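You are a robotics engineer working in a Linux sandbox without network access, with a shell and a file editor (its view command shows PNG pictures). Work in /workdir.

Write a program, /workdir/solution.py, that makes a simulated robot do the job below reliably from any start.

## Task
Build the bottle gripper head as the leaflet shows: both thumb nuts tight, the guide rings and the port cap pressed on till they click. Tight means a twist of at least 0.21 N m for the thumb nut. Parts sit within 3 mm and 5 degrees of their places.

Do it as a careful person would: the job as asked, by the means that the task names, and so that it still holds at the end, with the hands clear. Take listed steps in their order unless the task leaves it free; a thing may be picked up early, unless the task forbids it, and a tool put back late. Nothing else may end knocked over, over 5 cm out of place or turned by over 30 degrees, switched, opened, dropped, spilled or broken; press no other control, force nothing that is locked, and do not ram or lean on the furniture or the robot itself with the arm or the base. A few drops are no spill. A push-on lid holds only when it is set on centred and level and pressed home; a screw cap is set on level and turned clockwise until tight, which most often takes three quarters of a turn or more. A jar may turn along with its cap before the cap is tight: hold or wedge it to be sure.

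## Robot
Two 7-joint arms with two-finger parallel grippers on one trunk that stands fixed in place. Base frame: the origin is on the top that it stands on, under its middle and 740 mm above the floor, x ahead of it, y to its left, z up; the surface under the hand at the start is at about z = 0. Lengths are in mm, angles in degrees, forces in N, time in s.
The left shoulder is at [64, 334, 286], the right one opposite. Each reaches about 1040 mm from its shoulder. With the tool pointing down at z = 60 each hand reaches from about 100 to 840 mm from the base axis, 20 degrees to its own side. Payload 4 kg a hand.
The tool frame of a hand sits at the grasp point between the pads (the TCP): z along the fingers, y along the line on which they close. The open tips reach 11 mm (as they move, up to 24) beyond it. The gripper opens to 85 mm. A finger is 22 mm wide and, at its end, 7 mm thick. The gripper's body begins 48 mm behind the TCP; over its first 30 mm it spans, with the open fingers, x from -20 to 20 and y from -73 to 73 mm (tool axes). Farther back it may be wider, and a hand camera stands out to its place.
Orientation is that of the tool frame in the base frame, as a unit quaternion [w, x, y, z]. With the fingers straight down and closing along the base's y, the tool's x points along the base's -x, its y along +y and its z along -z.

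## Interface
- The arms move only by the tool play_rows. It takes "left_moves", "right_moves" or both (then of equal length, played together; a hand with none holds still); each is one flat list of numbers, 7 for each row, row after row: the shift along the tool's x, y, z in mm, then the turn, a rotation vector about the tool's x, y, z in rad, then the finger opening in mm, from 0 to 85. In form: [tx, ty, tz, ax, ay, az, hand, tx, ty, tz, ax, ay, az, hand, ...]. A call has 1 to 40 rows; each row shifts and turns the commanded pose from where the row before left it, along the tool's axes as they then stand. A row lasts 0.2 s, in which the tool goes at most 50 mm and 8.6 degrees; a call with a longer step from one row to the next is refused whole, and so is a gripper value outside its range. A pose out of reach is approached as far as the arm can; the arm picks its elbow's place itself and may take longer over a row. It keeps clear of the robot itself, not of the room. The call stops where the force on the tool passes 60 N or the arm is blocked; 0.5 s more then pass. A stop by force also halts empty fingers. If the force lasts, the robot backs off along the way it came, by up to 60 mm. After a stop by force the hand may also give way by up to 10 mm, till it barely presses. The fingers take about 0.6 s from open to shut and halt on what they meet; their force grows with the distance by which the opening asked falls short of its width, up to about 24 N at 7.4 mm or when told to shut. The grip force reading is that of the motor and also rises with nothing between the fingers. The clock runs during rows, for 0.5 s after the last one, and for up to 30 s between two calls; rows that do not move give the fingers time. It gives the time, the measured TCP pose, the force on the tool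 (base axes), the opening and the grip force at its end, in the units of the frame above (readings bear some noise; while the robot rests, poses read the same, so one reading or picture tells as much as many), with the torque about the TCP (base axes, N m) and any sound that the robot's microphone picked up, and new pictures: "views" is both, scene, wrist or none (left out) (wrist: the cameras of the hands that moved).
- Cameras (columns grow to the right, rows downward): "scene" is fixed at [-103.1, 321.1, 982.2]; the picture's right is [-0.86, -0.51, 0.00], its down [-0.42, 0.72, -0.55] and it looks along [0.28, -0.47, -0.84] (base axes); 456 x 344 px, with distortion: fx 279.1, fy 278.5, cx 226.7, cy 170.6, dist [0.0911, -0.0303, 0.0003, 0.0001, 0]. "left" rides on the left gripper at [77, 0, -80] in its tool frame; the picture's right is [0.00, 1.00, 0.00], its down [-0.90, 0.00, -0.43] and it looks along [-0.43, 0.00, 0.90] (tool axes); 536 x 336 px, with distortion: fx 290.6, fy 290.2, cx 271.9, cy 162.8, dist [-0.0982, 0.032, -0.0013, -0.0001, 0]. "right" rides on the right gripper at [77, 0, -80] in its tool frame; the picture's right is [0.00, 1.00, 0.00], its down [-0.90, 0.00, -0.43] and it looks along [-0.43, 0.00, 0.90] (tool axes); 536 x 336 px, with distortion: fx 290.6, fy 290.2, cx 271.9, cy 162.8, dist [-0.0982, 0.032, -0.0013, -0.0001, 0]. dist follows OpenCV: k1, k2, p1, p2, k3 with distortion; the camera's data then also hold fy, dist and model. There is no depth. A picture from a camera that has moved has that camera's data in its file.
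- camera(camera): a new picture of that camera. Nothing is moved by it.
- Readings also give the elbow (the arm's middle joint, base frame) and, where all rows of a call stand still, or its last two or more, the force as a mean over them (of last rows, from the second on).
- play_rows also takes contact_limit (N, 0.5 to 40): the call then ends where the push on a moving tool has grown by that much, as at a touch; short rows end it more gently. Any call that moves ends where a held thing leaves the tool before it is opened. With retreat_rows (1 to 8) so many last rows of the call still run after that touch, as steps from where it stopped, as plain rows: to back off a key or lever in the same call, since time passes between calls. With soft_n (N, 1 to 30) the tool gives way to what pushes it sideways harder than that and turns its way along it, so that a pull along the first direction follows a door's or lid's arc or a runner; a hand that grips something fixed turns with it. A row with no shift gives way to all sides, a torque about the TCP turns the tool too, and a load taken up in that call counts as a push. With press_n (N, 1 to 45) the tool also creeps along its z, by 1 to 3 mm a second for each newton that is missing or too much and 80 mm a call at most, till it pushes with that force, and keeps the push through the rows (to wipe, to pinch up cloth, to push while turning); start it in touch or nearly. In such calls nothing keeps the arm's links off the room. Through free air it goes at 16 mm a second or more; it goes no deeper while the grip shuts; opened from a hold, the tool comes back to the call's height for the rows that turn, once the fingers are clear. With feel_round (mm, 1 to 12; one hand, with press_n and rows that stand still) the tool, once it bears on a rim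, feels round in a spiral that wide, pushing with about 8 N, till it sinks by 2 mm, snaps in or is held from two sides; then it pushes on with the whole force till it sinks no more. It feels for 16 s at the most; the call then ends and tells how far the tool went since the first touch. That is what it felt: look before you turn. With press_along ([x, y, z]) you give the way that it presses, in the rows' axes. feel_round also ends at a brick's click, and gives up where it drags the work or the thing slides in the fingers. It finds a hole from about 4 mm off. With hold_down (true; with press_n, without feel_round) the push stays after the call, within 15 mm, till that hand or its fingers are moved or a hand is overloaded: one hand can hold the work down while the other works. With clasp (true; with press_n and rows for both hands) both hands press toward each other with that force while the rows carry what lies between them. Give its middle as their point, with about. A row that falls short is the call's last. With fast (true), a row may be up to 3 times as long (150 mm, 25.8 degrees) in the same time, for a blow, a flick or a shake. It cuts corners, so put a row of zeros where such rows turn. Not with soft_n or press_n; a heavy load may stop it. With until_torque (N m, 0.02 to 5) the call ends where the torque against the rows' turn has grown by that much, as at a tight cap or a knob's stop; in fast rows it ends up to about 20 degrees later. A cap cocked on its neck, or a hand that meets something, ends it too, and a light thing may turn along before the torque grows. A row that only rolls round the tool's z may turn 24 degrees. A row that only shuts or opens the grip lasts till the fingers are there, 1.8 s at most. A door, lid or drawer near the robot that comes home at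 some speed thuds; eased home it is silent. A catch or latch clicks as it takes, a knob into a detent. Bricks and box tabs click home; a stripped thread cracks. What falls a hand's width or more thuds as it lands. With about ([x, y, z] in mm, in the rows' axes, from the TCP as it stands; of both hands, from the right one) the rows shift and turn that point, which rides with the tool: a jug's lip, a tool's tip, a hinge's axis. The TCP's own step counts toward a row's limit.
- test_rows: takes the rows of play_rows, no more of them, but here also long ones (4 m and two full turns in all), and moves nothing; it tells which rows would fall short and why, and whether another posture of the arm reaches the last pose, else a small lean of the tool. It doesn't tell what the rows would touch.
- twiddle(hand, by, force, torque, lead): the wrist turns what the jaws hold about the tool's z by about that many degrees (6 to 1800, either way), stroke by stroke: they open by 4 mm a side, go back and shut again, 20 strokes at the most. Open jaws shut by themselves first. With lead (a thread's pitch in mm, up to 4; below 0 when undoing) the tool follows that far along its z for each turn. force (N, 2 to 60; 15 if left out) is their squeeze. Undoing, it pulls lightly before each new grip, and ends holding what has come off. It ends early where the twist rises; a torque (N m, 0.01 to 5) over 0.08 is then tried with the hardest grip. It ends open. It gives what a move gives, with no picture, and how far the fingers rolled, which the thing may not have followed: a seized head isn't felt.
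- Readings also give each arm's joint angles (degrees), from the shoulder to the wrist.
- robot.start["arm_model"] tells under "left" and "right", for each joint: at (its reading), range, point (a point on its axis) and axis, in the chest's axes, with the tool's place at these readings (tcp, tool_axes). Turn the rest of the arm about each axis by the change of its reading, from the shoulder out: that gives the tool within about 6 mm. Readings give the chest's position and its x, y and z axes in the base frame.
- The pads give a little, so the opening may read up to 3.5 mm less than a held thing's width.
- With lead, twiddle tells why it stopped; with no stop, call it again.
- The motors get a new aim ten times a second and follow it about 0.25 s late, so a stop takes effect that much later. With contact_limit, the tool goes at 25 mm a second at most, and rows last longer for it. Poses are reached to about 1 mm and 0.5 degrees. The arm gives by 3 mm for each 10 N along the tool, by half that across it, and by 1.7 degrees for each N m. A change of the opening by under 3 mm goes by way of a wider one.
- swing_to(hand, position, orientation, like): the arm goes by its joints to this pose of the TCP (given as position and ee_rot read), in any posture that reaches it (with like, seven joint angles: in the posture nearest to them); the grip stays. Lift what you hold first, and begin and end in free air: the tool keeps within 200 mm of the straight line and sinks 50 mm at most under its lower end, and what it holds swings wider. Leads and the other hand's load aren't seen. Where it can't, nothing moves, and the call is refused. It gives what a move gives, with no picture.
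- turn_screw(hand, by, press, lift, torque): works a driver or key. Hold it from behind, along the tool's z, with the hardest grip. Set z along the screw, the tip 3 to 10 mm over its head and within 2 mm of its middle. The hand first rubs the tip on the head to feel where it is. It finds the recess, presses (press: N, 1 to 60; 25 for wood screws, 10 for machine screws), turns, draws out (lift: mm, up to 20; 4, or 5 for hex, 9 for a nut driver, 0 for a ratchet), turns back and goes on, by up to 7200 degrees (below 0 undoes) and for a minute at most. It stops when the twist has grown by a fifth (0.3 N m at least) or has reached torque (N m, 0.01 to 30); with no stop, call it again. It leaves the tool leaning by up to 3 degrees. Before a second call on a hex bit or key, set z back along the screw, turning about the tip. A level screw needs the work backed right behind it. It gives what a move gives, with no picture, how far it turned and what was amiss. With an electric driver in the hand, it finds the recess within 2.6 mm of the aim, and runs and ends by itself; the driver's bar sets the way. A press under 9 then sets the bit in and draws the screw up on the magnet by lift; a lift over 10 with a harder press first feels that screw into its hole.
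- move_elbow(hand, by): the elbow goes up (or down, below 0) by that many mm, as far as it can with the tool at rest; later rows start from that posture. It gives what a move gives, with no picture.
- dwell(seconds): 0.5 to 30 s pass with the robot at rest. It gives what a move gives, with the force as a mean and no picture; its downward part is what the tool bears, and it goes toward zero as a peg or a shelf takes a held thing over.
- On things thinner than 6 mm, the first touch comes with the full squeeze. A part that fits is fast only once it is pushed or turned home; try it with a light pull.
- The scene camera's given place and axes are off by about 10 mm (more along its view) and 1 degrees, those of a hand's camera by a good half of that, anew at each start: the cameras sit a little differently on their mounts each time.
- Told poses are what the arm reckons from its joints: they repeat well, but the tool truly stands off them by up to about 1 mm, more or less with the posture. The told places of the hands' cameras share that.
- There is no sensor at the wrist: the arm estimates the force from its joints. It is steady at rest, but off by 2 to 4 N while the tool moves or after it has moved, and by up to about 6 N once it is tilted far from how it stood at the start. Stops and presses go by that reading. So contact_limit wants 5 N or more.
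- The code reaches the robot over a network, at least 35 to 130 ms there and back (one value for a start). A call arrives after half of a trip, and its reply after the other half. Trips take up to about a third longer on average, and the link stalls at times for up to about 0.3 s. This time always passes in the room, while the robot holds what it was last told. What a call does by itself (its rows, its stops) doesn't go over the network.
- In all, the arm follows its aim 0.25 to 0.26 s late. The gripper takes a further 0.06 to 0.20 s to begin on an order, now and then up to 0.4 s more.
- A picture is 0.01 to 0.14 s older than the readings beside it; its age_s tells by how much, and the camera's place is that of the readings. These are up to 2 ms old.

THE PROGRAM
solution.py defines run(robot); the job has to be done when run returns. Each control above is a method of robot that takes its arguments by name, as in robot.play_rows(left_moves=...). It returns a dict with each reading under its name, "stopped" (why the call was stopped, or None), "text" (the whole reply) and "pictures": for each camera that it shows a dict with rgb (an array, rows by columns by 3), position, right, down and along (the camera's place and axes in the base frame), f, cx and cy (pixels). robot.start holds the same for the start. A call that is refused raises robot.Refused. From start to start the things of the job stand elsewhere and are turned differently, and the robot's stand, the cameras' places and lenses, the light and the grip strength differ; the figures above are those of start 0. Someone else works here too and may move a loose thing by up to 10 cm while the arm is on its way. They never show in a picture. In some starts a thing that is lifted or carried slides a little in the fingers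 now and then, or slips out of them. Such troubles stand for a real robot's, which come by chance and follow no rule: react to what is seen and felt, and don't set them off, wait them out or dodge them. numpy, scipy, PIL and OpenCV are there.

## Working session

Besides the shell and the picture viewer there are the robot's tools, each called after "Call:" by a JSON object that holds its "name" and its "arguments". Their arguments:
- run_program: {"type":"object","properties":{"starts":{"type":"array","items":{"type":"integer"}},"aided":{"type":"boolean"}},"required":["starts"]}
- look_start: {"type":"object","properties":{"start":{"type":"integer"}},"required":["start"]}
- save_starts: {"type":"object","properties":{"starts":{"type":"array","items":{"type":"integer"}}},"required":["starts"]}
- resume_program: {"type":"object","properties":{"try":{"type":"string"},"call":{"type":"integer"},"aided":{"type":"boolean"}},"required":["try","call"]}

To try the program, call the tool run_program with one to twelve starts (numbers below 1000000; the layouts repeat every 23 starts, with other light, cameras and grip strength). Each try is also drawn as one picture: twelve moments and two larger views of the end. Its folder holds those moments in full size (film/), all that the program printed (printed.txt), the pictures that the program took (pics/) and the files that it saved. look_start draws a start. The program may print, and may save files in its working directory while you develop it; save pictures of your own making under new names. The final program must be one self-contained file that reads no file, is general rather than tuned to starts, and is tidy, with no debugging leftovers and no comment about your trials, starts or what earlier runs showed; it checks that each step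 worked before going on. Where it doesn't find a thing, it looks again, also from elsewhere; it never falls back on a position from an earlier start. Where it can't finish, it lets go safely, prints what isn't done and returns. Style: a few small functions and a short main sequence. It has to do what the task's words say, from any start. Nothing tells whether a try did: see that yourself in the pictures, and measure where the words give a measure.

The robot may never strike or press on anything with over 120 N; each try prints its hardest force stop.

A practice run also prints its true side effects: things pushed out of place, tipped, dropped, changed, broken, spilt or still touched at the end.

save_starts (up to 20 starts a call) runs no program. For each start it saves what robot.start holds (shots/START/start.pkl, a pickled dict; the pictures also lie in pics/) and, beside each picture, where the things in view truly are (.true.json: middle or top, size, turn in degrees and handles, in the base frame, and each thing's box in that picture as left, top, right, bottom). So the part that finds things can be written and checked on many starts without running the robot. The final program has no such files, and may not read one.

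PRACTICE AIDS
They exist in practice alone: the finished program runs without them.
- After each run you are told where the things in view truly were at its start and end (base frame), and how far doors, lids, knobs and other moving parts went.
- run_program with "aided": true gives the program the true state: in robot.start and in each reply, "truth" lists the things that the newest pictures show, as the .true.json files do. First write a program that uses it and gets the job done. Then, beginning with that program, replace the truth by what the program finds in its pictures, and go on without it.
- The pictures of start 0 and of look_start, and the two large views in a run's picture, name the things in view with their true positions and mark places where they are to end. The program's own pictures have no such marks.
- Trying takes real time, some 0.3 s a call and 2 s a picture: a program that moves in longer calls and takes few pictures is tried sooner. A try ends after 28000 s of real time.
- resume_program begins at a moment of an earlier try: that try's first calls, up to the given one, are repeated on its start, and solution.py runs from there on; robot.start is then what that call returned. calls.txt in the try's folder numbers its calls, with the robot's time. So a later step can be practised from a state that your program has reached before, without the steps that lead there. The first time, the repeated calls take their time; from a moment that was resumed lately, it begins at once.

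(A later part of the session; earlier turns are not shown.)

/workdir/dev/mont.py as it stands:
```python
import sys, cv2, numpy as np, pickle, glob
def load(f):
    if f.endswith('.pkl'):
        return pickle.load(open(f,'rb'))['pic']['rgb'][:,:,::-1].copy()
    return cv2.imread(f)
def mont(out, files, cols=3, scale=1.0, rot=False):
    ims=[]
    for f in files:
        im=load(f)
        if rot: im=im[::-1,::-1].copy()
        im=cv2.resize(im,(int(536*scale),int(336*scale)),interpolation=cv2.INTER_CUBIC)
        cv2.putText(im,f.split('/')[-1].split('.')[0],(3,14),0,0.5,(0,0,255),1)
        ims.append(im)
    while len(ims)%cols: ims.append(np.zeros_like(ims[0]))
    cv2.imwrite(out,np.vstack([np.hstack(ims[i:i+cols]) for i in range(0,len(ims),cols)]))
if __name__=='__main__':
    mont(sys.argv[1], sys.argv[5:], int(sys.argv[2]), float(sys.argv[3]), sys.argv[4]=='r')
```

Call:
{"name": "run_program", "arguments": {"starts": [3,8,18], "aided": true}}

```text
start 3: the program ran to its end; ended at 54 s after 36 calls; force stops 0; side effects: none; picture: runs/006_start3/film.png
truly, at the start (base frame, mm): buffer ring middle [180.0, 265.0, 4.0], turned 107.0 degrees; gripper bell middle [172.0, -55.0, 35.0], turned -14.0 degrees; rubber liner middle [18.0, -476.0, 26.0], turned -127.0 degrees; buffer ring middle [179.0, 398.0, 4.0], turned 176.0 degrees; gripper bell middle [209.0, 157.0, 35.0], turned -178.0 degrees; rubber liner middle [378.0, -212.0, 26.0], turned -90.0 degrees; buffer ring middle [323.0, -39.0, 4.0], turned 70.0 degrees; gripper bell middle [64.0, 115.0, 35.0], turned 53.0 degrees; rubber liner middle [373.0, -494.0, 26.0], turned 148.0 degrees; clamp plate middle [404.0, 22.0, 17.0], turned -91.0 degrees; guide ring middle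 [217.0, -579.0, 10.0], turned -96.0 degrees; guide ring middle [257.0, -305.0, 10.0], turned -104.0 degrees; thumb nut middle [192.0, -419.0, 14.0], turned 143.0 degrees; thumb nut middle [304.0, -471.0, 14.0], turned -156.0 degrees; port cap middle [416.0, -347.0, 12.0], turned 169.0 degrees; leaflet middle [555.0, -15.0, 133.0], turned -88.0 degrees
truly, at the end (base frame, mm): buffer ring middle [180.0, 265.0, 4.0], turned 107.0 degrees; gripper bell middle [172.0, -55.0, 35.0], turned -14.0 degrees; rubber liner middle [18.0, -476.0, 26.0], turned -127.0 degrees; buffer ring middle [179.0, 398.0, 4.0], turned 176.0 degrees; gripper bell middle [209.0, 157.0, 35.0], turned -178.0 degrees; rubber liner middle [378.0, -212.0, 26.0], turned -90.0 degrees; buffer ring middle [323.0, -39.0, 4.0], turned 70.0 degrees; gripper bell middle [64.0, 115.0, 35.0], turned 53.0 degrees; rubber liner middle [373.0, -494.0, 26.0], turned 148.0 degrees; clamp plate middle [404.0, 22.0, 17.0], turned -91.0 degrees; guide ring middle [217.0, -579.0, 10.0], turned -96.0 degrees; guide ring middle [257.0, -305.0, 10.0], turned -104.0 degrees; thumb nut middle [192.0, -419.0, 14.0], turned 143.0 degrees; thumb nut middle [304.0, -471.0, 14.0], turned -156.0 degrees; port cap middle [416.0, -347.0, 12.0], turned 169.0 degrees; leaflet middle [555.0, -15.0, 133.0], turned -88.0 degrees
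-0. 98. 85.] t 26.8 p [453.7 260.5 429.9] hpr [84.8 -0.2 -0. ] w 85.2 gf 0.1 F [ 0.7 -0.2  0.2] T [-0.04, -0.05, -0.01] q [ 8 12 -2 70  0 98 85] stop None
[455. 514. 480.] [-25.   3.   0.  75.   0.  82.   0.] t 30.7 p [454.3 514.2 479.7] hpr [-154.7  -20.     0.4] w 85.2 gf 0.1 F [-0.3 -0.1 -1.1] T [0.11, -0.18, 0.17] q [-7  2 20 76 -2 82  2] stop None
[239. 713. 470.] [-65.  10.   0.  66.   0.  96.   0.] t 32.8 p [238.3 713.4 471.8] hpr [-115.    -8.3    0.2] w 85.2 gf 0.0 F [-1.1 -0.3  0. ] T [0.19, -0.14, 0.08] q [-36  11  40  67  -9  97   8] stop None
[ 20. 676. 450.] [-100.    3.    0.   78.   -4.   96.   49.] t 34.7 p [ 19.9 674.8 451.7] hpr [-1.301e+02 -5.100e+00 -1.000e-01] w 85.2 gf 0.1 F [0.2 0.4 1.1] T [0.06, 0.09, 0.1] q [-55   2  48  79  -5  97  52] stop None
[  20. -676.  450.] [-100.    3.    0.   78.   -4.   96.   49.] t 35.6 p [  20.  -675.8  450.3] hpr [ 1.3e+02 -5.0e+00 -1.0e-01] w 85.2 gf 0.1 F [ 1.6  0.5 -1.6] T [-0.14, 0.13, -0.03] q [-91   3  10  78  -4  96  50] stop None
[ 239. -713.  470.] [-65.  10.   0.  66.  -0.  96.  -0.] t 37.7 p [ 239.9 -713.5  468.9] hpr [114.7  -7.9   0.2] w 85.2 gf 0.1 F [ 0.1 -2.7 -2.1] T [0.13, -0.13, 0.0] q [-65  10  -1  66   0  96   0] stop None
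[ 455. -514.  480.] [-25.   3.   0.  75.   0.  82.  -0.] t 39.9 p [ 453.3 -512.1  479.9] hpr [ 1.551e+02 -2.010e+01  1.000e-01] w 85.2 gf 0.0 F [ 0.2 -0.9 -3.9] T [-0.02, -0.2, 0.04] q [-41   3 -17  75   1  82  -1] stop None
[ 454. -261.  430.] [10. 12.  0. 70. -0. 98. 85.] t 43.8 p [ 453.1 -261.7  429.7] hpr [-84.8   0.4   0.1] w 85.2 gf 0.1 F [ 0.4 -2.1 -1.1] T [0.31, 0.03, -0.05] q [-21  17 -45  69  12  99  74] stop None
[ 492. -173.  450.] [20. 10.  0. 72. -0. 84. -0.] t 46.7 p [ 492.6 -172.6  451.8] hpr [-1.60e+02 -1.51e+01 -1.00e-01] w 85.2 gf 0.1 F [-0.3 -0.9 -3.2] T [0.17, -0.26, 0.04] q [ -5  12 -33  71   8  84  -6] stop None
[357. -33. 420.] [ 45.  15.   0.  68.   0.  97. -75.] t 48.9 p [356.6 -32.6 419.2] hpr [ 1.498e+02  3.000e-01 -1.000e-01] w 85.2 gf 0.1 F [ 1.5 -0.5 -0.1] T [0.02, 0.1, 0.04] q [ 23  18 -32  68   9  97 -83] stop None
[335.  63. 480.] [55. 13.  0. 61.  0. 90. -0.] t 51.8 p [334.8  63.2 480.1] hpr [-124.9  -15.1    0.4] w 85.2 gf 0.0 F [ 1.3 -1.  -1. ] T [0.21, 0.08, 0.0] q [ 24  19 -51  60  19  92 -13] stop None
[621. -68. 470.] [25. 12.  0. 80.  0. 43. -0.] t 54.1 p [623.  -68.1 468.3] hpr [-155.   -44.8   -0.2] w 85.2 gf 0.1 F [ 0.2  0.1 -2.4] T [0.08, -0.26, 0.02] q [ -5  16 -41  78  20  45 -14] stop None
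real 68.89614701271057

start 8: the program ran to its end; ended at 56 s after 36 calls; force stops 0; side effects: none; picture: runs/006_start8/film.png
truly, at the start (base frame, mm): gripper bell middle [272.0, -273.0, 35.0], turned -72.0 degrees; rubber liner middle [594.0, 135.0, 26.0], turned -46.0 degrees; buffer ring middle [115.0, -62.0, 4.0], turned 66.0 degrees; rubber liner middle [872.0, 53.0, 26.0], turned -174.0 degrees; buffer ring middle [82.0, 42.0, 4.0], turned 13.0 degrees; gripper bell middle [-119.0, 11.0, 35.0], turned 94.0 degrees; rubber liner middle [662.0, 13.0, 26.0], turned -61.0 degrees; clamp plate middle [255.0, 85.0, 17.0], turned -9.0 degrees; guide ring middle [441.0, -284.0, 10.0], turned -144.0 degrees; guide ring middle [731.0, 110.0, 10.0], turned -82.0 degrees; guide ring middle [824.0, -24.0, 10.0], turned 115.0 degrees; thumb nut middle [678.0, -134.0, 14.0], turned 166.0 degrees; thumb nut middle [381.0, -188.0, 14.0], turned 99.0 degrees; port cap middle [718.0, -42.0, 12.0], turned 165.0 degrees; leaflet middle [344.0, 290.0, 133.0], turned 0.0 degrees
truly, at the end (base frame, mm): gripper bell middle [272.0, -273.0, 35.0], turned -72.0 degrees; rubber liner middle [594.0, 135.0, 26.0], turned -46.0 degrees; buffer ring middle [115.0, -62.0, 4.0], turned 66.0 degrees; gripper bell middle [-124.0, -169.0, 35.0], turned -144.0 degrees; rubber liner middle [872.0, 53.0, 26.0], turned -174.0 degrees; buffer ring middle [82.0, 42.0, 4.0], turned 13.0 degrees; gripper bell middle [-119.0, 11.0, 35.0], turned 94.0 degrees; rubber liner middle [662.0, 13.0, 26.0], turned -61.0 degrees; clamp plate middle [255.0, 85.0, 17.0], turned -9.0 degrees; guide ring middle [441.0, -284.0, 10.0], turned -144.0 degrees; guide ring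 middle [731.0, 110.0, 10.0], turned -82.0 degrees; guide ring middle [824.0, -24.0, 10.0], turned 115.0 degrees; thumb nut middle [678.0, -134.0, 14.0], turned 166.0 degrees; thumb nut middle [381.0, -188.0, 14.0], turned 99.0 degrees; port cap middle [718.0, -42.0, 12.0], turned 165.0 degrees
70. -0. 98. 85.] t 28.2 p [454.1 260.9 429.6] hpr [85.1 -0.2 -0. ] w 85.1 gf 0.1 F [-0.1  0.5 -0.8] T [-0.1, 0.02, 0.12] q [ 6 12 -5 70  1 98 84] stop None
[455. 514. 480.] [-25.   3.   0.  75.   0.  82.   0.] t 32.2 p [454.4 513.8 480.2] hpr [-154.7  -20.2    0.3] w 85.1 gf 0.0 F [-0.6  0.  -1.4] T [0.08, -0.24, 0.04] q [-10   2  17  76  -1  82   1] stop None
[239. 713. 470.] [-65.  10.   0.  66.   0.  96.   0.] t 34.3 p [239.  713.7 470.6] hpr [-115.1   -8.    -0. ] w 85.1 gf 0.0 F [ 0.5 -1.1  0.3] T [0.23, -0.11, 0.08] q [-35  11  41  67  -9  97   8] stop None
[ 20. 676. 450.] [-100.    3.    0.   78.   -4.   96.   49.] t 36.2 p [ 19.9 675.5 450.6] hpr [-1.3e+02 -5.0e+00 -1.0e-01] w 85.1 gf 0.1 F [ 1.7 -0.2 -0.3] T [0.1, 0.24, 0.07] q [-55   2  49  79  -6  97  52] stop None
[  20. -676.  450.] [-100.    3.    0.   78.   -4.   96.   49.] t 37.0 p [  20.4 -675.   450.4] hpr [130.2  -4.9  -0. ] w 85.1 gf 0.0 F [-0.2  0.5  1. ] T [-0.22, -0.45, -0.25] q [-92   2   8  78  -4  96  50] stop None
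[ 239. -713.  470.] [-65.  10.   0.  66.  -0.  96.  -0.] t 39.0 p [ 239.8 -713.9  469.4] hpr [ 1.149e+02 -8.200e+00  1.000e-01] w 85.1 gf 0.1 F [-0.3  1.3  1.3] T [-0.45, -0.05, 0.0] q [-72  11 -10  66   2  96  -2] stop None
[ 455. -514.  480.] [-25.   3.   0.  75.   0.  82.  -0.] t 41.8 p [ 453.5 -515.8  481.4] hpr [ 1.548e+02 -2.010e+01  1.000e-01] w 85.1 gf 0.1 F [-0.4  1.   0.1] T [-0.23, -0.17, 0.1] q [-48   4 -25  74   2  82  -2] stop None
[ 454. -261.  430.] [10. 12.  0. 70. -0. 98. 85.] t 46.4 p [ 454.  -260.   430.9] hpr [-84.9  -0.2   0.1] w 85.1 gf 0.1 F [-0.4  0.5  0.8] T [-0.15, -0.06, -0.1] q [-26  19 -54  69  15 100  71] stop None
[ 492. -173.  450.] [20. 10.  0. 72. -0. 84. -0.] t 49.0 p [ 492.8 -172.1  450.4] hpr [-159.9  -14.9   -0. ] w 85.1 gf 0.0 F [-1.3  0.9  1.1] T [-0.18, -0.58, -0.07] q [ -9  13 -39  70  10  85  -8] stop None
[357. -33. 420.] [ 45.  15.   0.  68.   0.  97. -75.] t 51.2 p [355.2 -32.9 419.6] hpr [149.9  -0.2   0.2] w 85.1 gf 0.0 F [0.7 0.2 0.2] T [0.02, -0.17, 0.0] q [ 21  18 -37  68  11  98 -85] stop None
[335.  63. 480.] [55. 13.  0. 61.  0. 90. -0.] t 54.0 p [336.5  63.  480.4] hpr [-1.25e+02 -1.50e+01 -1.00e-01] w 85.1 gf 0.0 F [-0.5 -0.4  1.7] T [-0.04, -0.17, -0.01] q [ 22  20 -56  60  21  93 -14] stop None
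[621. -68. 470.] [25. 12.  0. 80.  0. 43. -0.] t 56.2 p [621.2 -67.8 469.9] hpr [-154.9  -45.1   -0.3] w 85.1 gf 0.1 F [0.5 1.1 1.5] T [-0.41, -0.02, -0.1] q [ -8  17 -46  79  22  45 -15] stop None
real 69.7451422214508

start 18: the program ran to its end; ended at 60 s after 36 calls; force stops 0; side effects: none; picture: runs/006_start18/film.png
truly, at the start (base frame, mm): buffer ring middle [154.0, 276.0, 4.0], turned -5.0 degrees; gripper bell middle [260.0, 610.0, 35.0], turned 22.0 degrees; rubber liner middle [359.0, 107.0, 26.0], turned -54.0 degrees; buffer ring middle [331.0, 263.0, 4.0], turned 2.0 degrees; gripper bell middle [406.0, 593.0, 35.0], turned 167.0 degrees; rubber liner middle [401.0, -289.0, 26.0], turned -14.0 degrees; buffer ring middle [327.0, 428.0, 4.0], turned 62.0 degrees; gripper bell middle [113.0, 654.0, 35.0], turned 178.0 degrees; rubber liner middle [235.0, -164.0, 26.0], turned -35.0 degrees; clamp plate middle [390.0, 330.0, 17.0], turned -90.0 degrees; guide ring middle [152.0, 147.0, 10.0], turned 86.0 degrees; guide ring middle [378.0, -53.0, 10.0], turned 133.0 degrees; guide ring middle [115.0, -218.0, 10.0], turned -120.0 degrees; thumb nut middle [402.0, 31.0, 14.0], turned 174.0 degrees; thumb nut middle [142.0, 55.0, 14.0], turned 13.0 degrees; port cap middle [381.0, -210.0, 12.0], turned 68.0 degrees
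truly, at the end (base frame, mm): buffer ring middle [154.0, 276.0, 4.0], turned -5.0 degrees; gripper bell middle [260.0, 610.0, 35.0], turned 22.0 degrees; rubber liner middle [359.0, 107.0, 26.0], turned -54.0 degrees; buffer ring middle [331.0, 263.0, 4.0], turned 2.0 degrees; gripper bell middle [406.0, 593.0, 35.0], turned 167.0 degrees; buffer ring middle [327.0, 428.0, 4.0], turned 62.0 degrees; gripper bell middle [113.0, 654.0, 35.0], turned 178.0 degrees; rubber liner middle [235.0, -164.0, 26.0], turned -35.0 degrees; clamp plate middle [390.0, 330.0, 17.0], turned -90.0 degrees; guide ring middle [152.0, 147.0, 10.0], turned 86.0 degrees; guide ring middle [378.0, -53.0, 10.0], turned 133.0 degrees; guide ring middle [115.0, -218.0, 10.0], turned -120.0 degrees; thumb nut middle [402.0, 31.0, 14.0], turned 174.0 degrees; thumb nut middle [142.0, 55.0, 14.0], turned 13.0 degrees
10. 12.  0. 70. -0. 98. 85.] t 29.2 p [454.1 260.3 429. ] hpr [85.2 -0.1  0.1] w 85.1 gf 0.2 F [ 1.2 -1.6 -0.2] T [0.0, 0.13, -0.03] q [ 8 12 -2 70  0 98 85] stop None
[455. 514. 480.] [-25.   3.   0.  75.   0.  82.   0.] t 33.1 p [454.7 513.9 481.4] hpr [-155.   -19.9   -0.2] w 85.1 gf 0.1 F [ 3.4 -0.5 -1.5] T [-0.12, 0.13, -0.02] q [-7  3 19 75 -1 82  1] stop None
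[239. 713. 470.] [-65.  10.   0.  66.   0.  96.   0.] t 35.3 p [239.7 714.1 468.8] hpr [-115.3   -8.     0. ] w 85.1 gf 0.0 F [ 2.8 -1.4 -1.8] T [0.12, 0.44, 0.15] q [-36  11  40  67  -9  96   8] stop None
[ 20. 676. 450.] [-100.    3.    0.   78.   -4.   96.   49.] t 37.9 p [ 21.2 676.1 449.7] hpr [-129.9   -4.9    0.3] w 85.1 gf 0.1 F [ 1.9 -1.6 -2. ] T [0.19, 0.13, -0.02] q [-56   2  48  79  -6  97  52] stop None
[  20. -676.  450.] [-100.    3.    0.   78.   -4.   96.   49.] t 38.8 p [  19.7 -675.2  450.7] hpr [130.   -5.    0.3] w 85.1 gf 0.0 F [-0.1  0.2 -0.6] T [0.07, -0.09, -0.06] q [-89   2  11  78  -4  96  50] stop None
[ 239. -713.  470.] [-65.  10.   0.  66.  -0.  96.  -0.] t 41.5 p [ 237.2 -713.3  471.2] hpr [ 1.151e+02 -8.200e+00  1.000e-01] w 85.1 gf 0.1 F [ 1.4 -0.1 -0.3] T [0.02, 0.12, -0.31] q [-65  10   1  66   0  96   1] stop None
[ 455. -514.  480.] [-25.   3.   0.  75.   0.  82.  -0.] t 44.3 p [ 456.3 -514.8  480.8] hpr [154.7 -20.2  -0.3] w 85.1 gf 0.0 F [-0.1  0.8  1.3] T [-0.05, -0.02, -0.28] q [-40   4 -16  74   1  82  -1] stop None
[ 454. -261.  430.] [10. 12.  0. 70. -0. 98. 85.] t 48.4 p [ 453.4 -261.1  430.3] hpr [-84.7   0.1  -0.4] w 85.1 gf 0.0 F [ 1.2 -0.6  0. ] T [-0.04, -0.02, -0.19] q [-20  17 -44  69  12  99  74] stop None
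[ 492. -173.  450.] [20. 10.  0. 72. -0. 84. -0.] t 51.1 p [ 492.9 -173.1  450. ] hpr [-1.603e+02 -1.510e+01 -1.000e-01] w 85.1 gf 0.1 F [ 1.2  0.6 -1.9] T [-0.08, 0.02, -0.26] q [ -5  12 -32  71   8  84  -6] stop None
[357. -33. 420.] [ 45.  15.   0.  68.   0.  97. -75.] t 53.2 p [355.2 -32.4 419.5] hpr [ 1.5e+02 -4.0e-01  1.0e-01] w 85.1 gf 0.0 F [ 1.3 -0.5 -1.3] T [0.23, 0.14, -0.1] q [ 24  17 -32  68   9  97 -84] stop None
[335.  63. 480.] [55. 13.  0. 61.  0. 90. -0.] t 56.8 p [336.6  63.1 479.8] hpr [-124.7  -15.1   -0.3] w 85.1 gf 0.1 F [0.1 0.1 0.6] T [0.09, 0.1, -0.35] q [ 24  19 -50  60  18  92 -12] stop None
[621. -68. 470.] [25. 12.  0. 80.  0. 43. -0.] t 59.9 p [619.5 -68.  472.1] hpr [-155.1  -45.3   -0.2] w 85.1 gf 0.0 F [ 0.9  0.5 -0.7] T [0.01, -0.01, -0.17] q [ -4  15 -39  79  19  45 -13] stop None
real 73.03141355514526
```

```bash
cd /workdir; ls -l --time-style=full-iso runs; cat runs/*start8/printed.txt; python3 dev/mont.py view/a.png 4 0.85 n runs/*start8/s[lr]*.pkl
```

```text
total 24
drwxr-xr-x 3 agent agent 4096 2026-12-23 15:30:36.393213454 +0000 002_start1
drwxr-xr-x 4 agent agent 4096 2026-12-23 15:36:33.607559779 +0000 004_start3
drwxr-xr-x 4 agent agent 4096 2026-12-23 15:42:01.323575446 +0000 005_start3
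drwxr-xr-x 4 agent agent 4096 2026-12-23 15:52:34.239605704 +0000 006_start18
drwxr-xr-x 4 agent agent 4096 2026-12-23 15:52:29.679605486 +0000 006_start3
drwxr-xr-x 4 agent agent 4096 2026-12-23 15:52:29.539605479 +0000 006_start8
up t 1.2 p [385.2 216.2 369.3] hpr [0.1 0.  0.1] w 85.1 gf 0.2 F [ 0.8  0.2 -0.5] T [0.01, 0.18, -0.02] q [ -3   6 -25  90   2  85 158] stop None
up t 2.6 p [ 478.1 -335.1  369.9] hpr [0.  0.1 0. ] w 85.1 gf 0.0 F [-1.1  0.   0.7] T [-0.18, -0.34, -0.05] q [-38  23 -58  77  19  90 162] stop None
swing t 9.0 p [  19.7 -676.   450. ] hpr [130.   -4.9  -0. ] w 85.1 gf 0.0 F [-0.4  0.1  0.7] T [-0.15, -0.18, 0.11] q [-92   3   8  78  -4  96  50] stop None
swing t 17.6 p [621.2  68.2 470.2] hpr [ 1.549e+02 -4.500e+01 -1.000e-01] w 85.1 gf 0.1 F [ 0.5 -1.9 -0.5] T [0.24, -0.03, 0.12] q [24 12 -1 80  0 43  0] stop None
[621.  68. 470.] [25. 12.  0. 80. -0. 43.  0.] t 18.4 p [621.1  68.4 470.2] hpr [ 1.549e+02 -4.500e+01 -1.000e-01] w 85.1 gf 0.1 F [ 0.7 -2.4 -0.6] T [0.24, -0.01, 0.22] q [24 12 -1 80  0 43  0] stop None
[335. -63. 480.] [55. 13.  0. 61.  0. 90.  0.] t 20.6 p [335.4 -63.  480.4] hpr [ 1.252e+02 -1.530e+01  1.000e-01] w 85.1 gf 0.0 F [0.9 0.5 0.5] T [-0.08, 0.2, 0.03] q [ 45  14 -15  61   4  90  -3] stop None
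[357.  33. 420.] [ 45.  15.   0.  68.   0.  97. -75.] t 23.6 p [356.9  33.2 419.8] hpr [-150.1    0.3   -0.3] w 85.1 gf 0.1 F [-1.5 -0.9 -1.1] T [0.22, -0.04, 0.14] q [ 45  15   0  68   0  97 -75] stop None
[492. 173. 450.] [20. 10.  0. 72.  0. 84.  0.] t 25.6 p [492.8 172.3 450.3] hpr [159.6 -14.9  -0.2] w 85.1 gf 0.0 F [ 0.3 -1.3 -0.4] T [0.06, -0.02, 0.1] q [21 10  1 71  0 84  0] stop None
[454. 261. 430.] [10. 12.  0. 70. -0. 98. 85.] t 28.2 p [454.1 260.9 429.6] hpr [85.1 -0.2 -0. ] w 85.1 gf 0.1 F [-0.1  0.5 -0.8] T [-0.1, 0.02, 0.12] q [ 6 12 -5 70  1 98 84] stop None
[455. 514. 480.] [-25.   3.   0.  75.   0.  82.   0.] t 32.2 p [454.4 513.8 480.2] hpr [-154.7  -20.2    0.3] w 85.1 gf 0.0 F [-0.6  0.  -1.4] T [0.08, -0.24, 0.04] q [-10   2  17  76  -1  82   1] stop None
[239. 713. 470.] [-65.  10.   0.  66.   0.  96.   0.] t 34.3 p [239.  713.7 470.6] hpr [-115.1   -8.    -0. ] w 85.1 gf 0.0 F [ 0.5 -1.1  0.3] T [0.23, -0.11, 0.08] q [-35  11  41  67  -9  97   8] stop None
[ 20. 676. 450.] [-100.    3.    0.   78.   -4.   96.   49.] t 36.2 p [ 19.9 675.5 450.6] hpr [-1.3e+02 -5.0e+00 -1.0e-01] w 85.1 gf 0.1 F [ 1.7 -0.2 -0.3] T [0.1, 0.24, 0.07] q [-55   2  49  79  -6  97  52] stop None
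[  20. -676.  450.] [-100.    3.    0.   78.   -4.   96.   49.] t 37.0 p [  20.4 -675.   450.4] hpr [130.2  -4.9  -0. ] w 85.1 gf 0.0 F [-0.2  0.5  1. ] T [-0.22, -0.45, -0.25] q [-92   2   8  78  -4  96  50] stop None
[ 239. -713.  470.] [-65.  10.   0.  66.  -0.  96.  -0.] t 39.0 p [ 239.8 -713.9  469.4] hpr [ 1.149e+02 -8.200e+00  1.000e-01] w 85.1 gf 0.1 F [-0.3  1.3  1.3] T [-0.45, -0.05, 0.0] q [-72  11 -10  66   2  96  -2] stop None
[ 455. -514.  480.] [-25.   3.   0.  75.   0.  82.  -0.] t 41.8 p [ 453.5 -515.8  481.4] hpr [ 1.548e+02 -2.010e+01  1.000e-01] w 85.1 gf 0.1 F [-0.4  1.   0.1] T [-0.23, -0.17, 0.1] q [-48   4 -25  74   2  82  -2] stop None
[ 454. -261.  430.] [10. 12.  0. 70. -0. 98. 85.] t 46.4 p [ 454.  -260.   430.9] hpr [-84.9  -0.2   0.1] w 85.1 gf 0.1 F [-0.4  0.5  0.8] T [-0.15, -0.06, -0.1] q [-26  19 -54  69  15 100  71] stop None
[ 492. -173.  450.] [20. 10.  0. 72. -0. 84. -0.] t 49.0 p [ 492.8 -172.1  450.4] hpr [-159.9  -14.9   -0. ] w 85.1 gf 0.0 F [-1.3  0.9  1.1] T [-0.18, -0.58, -0.07] q [ -9  13 -39  70  10  85  -8] stop None
[357. -33. 420.] [ 45.  15.   0.  68.   0.  97. -75.] t 51.2 p [355.2 -32.9 419.6] hpr [149.9  -0.2   0.2] w 85.1 gf 0.0 F [0.7 0.2 0.2] T [0.02, -0.17, 0.0] q [ 21  18 -37  68  11  98 -85] stop None
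[335.  63. 480.] [55. 13.  0. 61.  0. 90. -0.] t 54.0 p [336.5  63.  480.4] hpr [-1.25e+02 -1.50e+01 -1.00e-01] w 85.1 gf 0.0 F [-0.5 -0.4  1.7] T [-0.04, -0.17, -0.01] q [ 22  20 -56  60  21  93 -14] stop None
[621. -68. 470.] [25. 12.  0. 80.  0. 43. -0.] t 56.2 p [621.2 -67.8 469.9] hpr [-154.9  -45.1   -0.3] w 85.1 gf 0.1 F [0.5 1.1 1.5] T [-0.41, -0.02, -0.1] q [ -8  17 -46  79  22  45 -15] stop None
real 69.7451422214508
```

View /workdir/view/a.png

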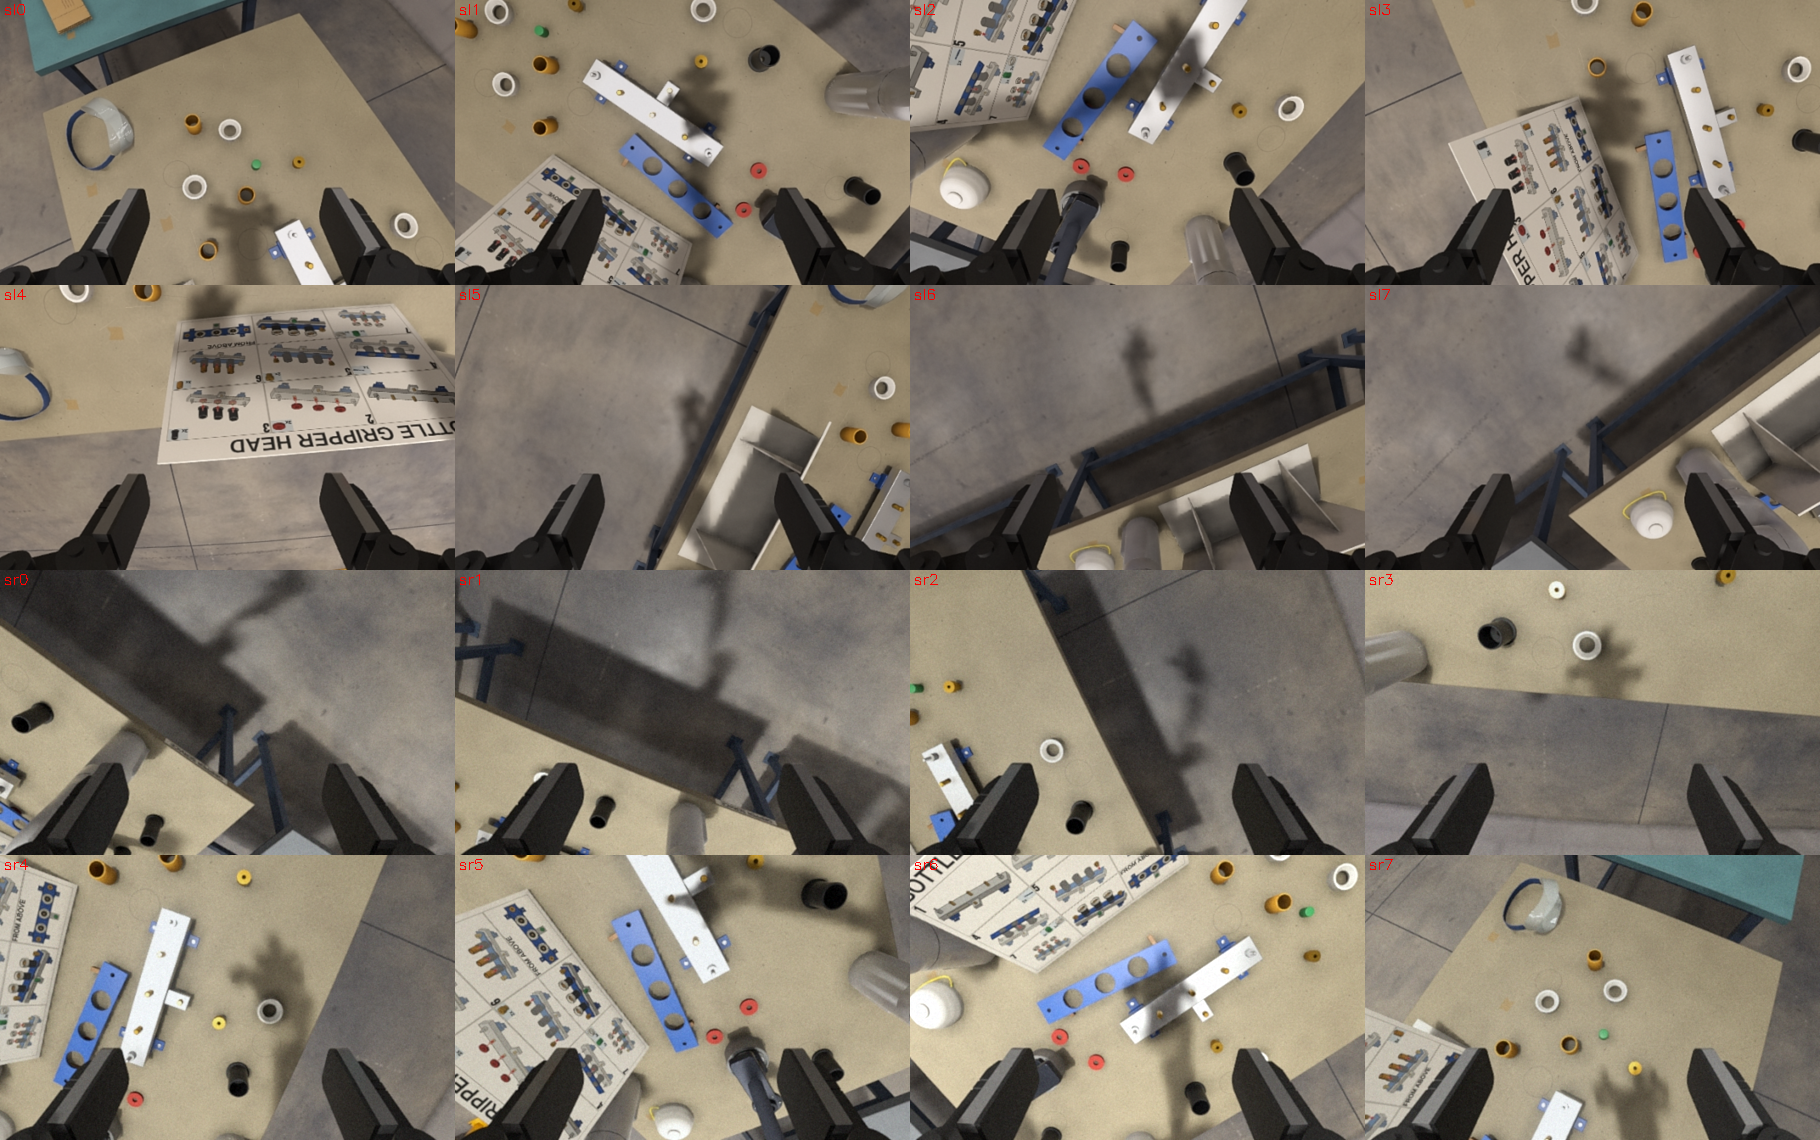

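```bash
cd /workdir; sed -i 's/; A.rep([^;]*); A.shot/; A.shot/; s/; [ALR].rep(.*$//' dev/probe3.py; cat dev/probe3.py; cat dev/mlib.py dev/probe3.py > solution.py
```

```text
SURVEY = [(-25, 400, 470, 180, -45), (-55, 400, 480, 180, -15), (-45, 420, 420, 255, 0), (-20, 380, 450, 180, -15), (-10, 400, 430, 95, 0), (25, 330, 480, 180, -20), (65, 380, 470, 180, -8), (100, 330, 450, 130, -5)]
def spot(A, c):
    az, r, z, rel, pitch = c
    return A.unpolar([az * A.sign, r, z, rel if A.sign > 0 else 360 - rel, pitch, 0])
def run(robot):
    t0 = time.time()
    arms = [Arm(robot, 'left'), Arm(robot, 'right')]
    for A in arms:
        A.line([A.p[0] - 20, A.p[1], max(A.p[2], 370)])
    L, R = arms
    R.swing(*spot(R, SURVEY[-1]))
    L.swing(*spot(L, SURVEY[0]))
    for A in arms:
        seq = SURVEY if A is L else SURVEY[::-1]
        for i, c in enumerate(seq):
            p, Q = spot(A, c)
            A.arc(p, Q); A.shot(f's{A.side[0]}{i}')
    print('real', time.time() - t0)
```

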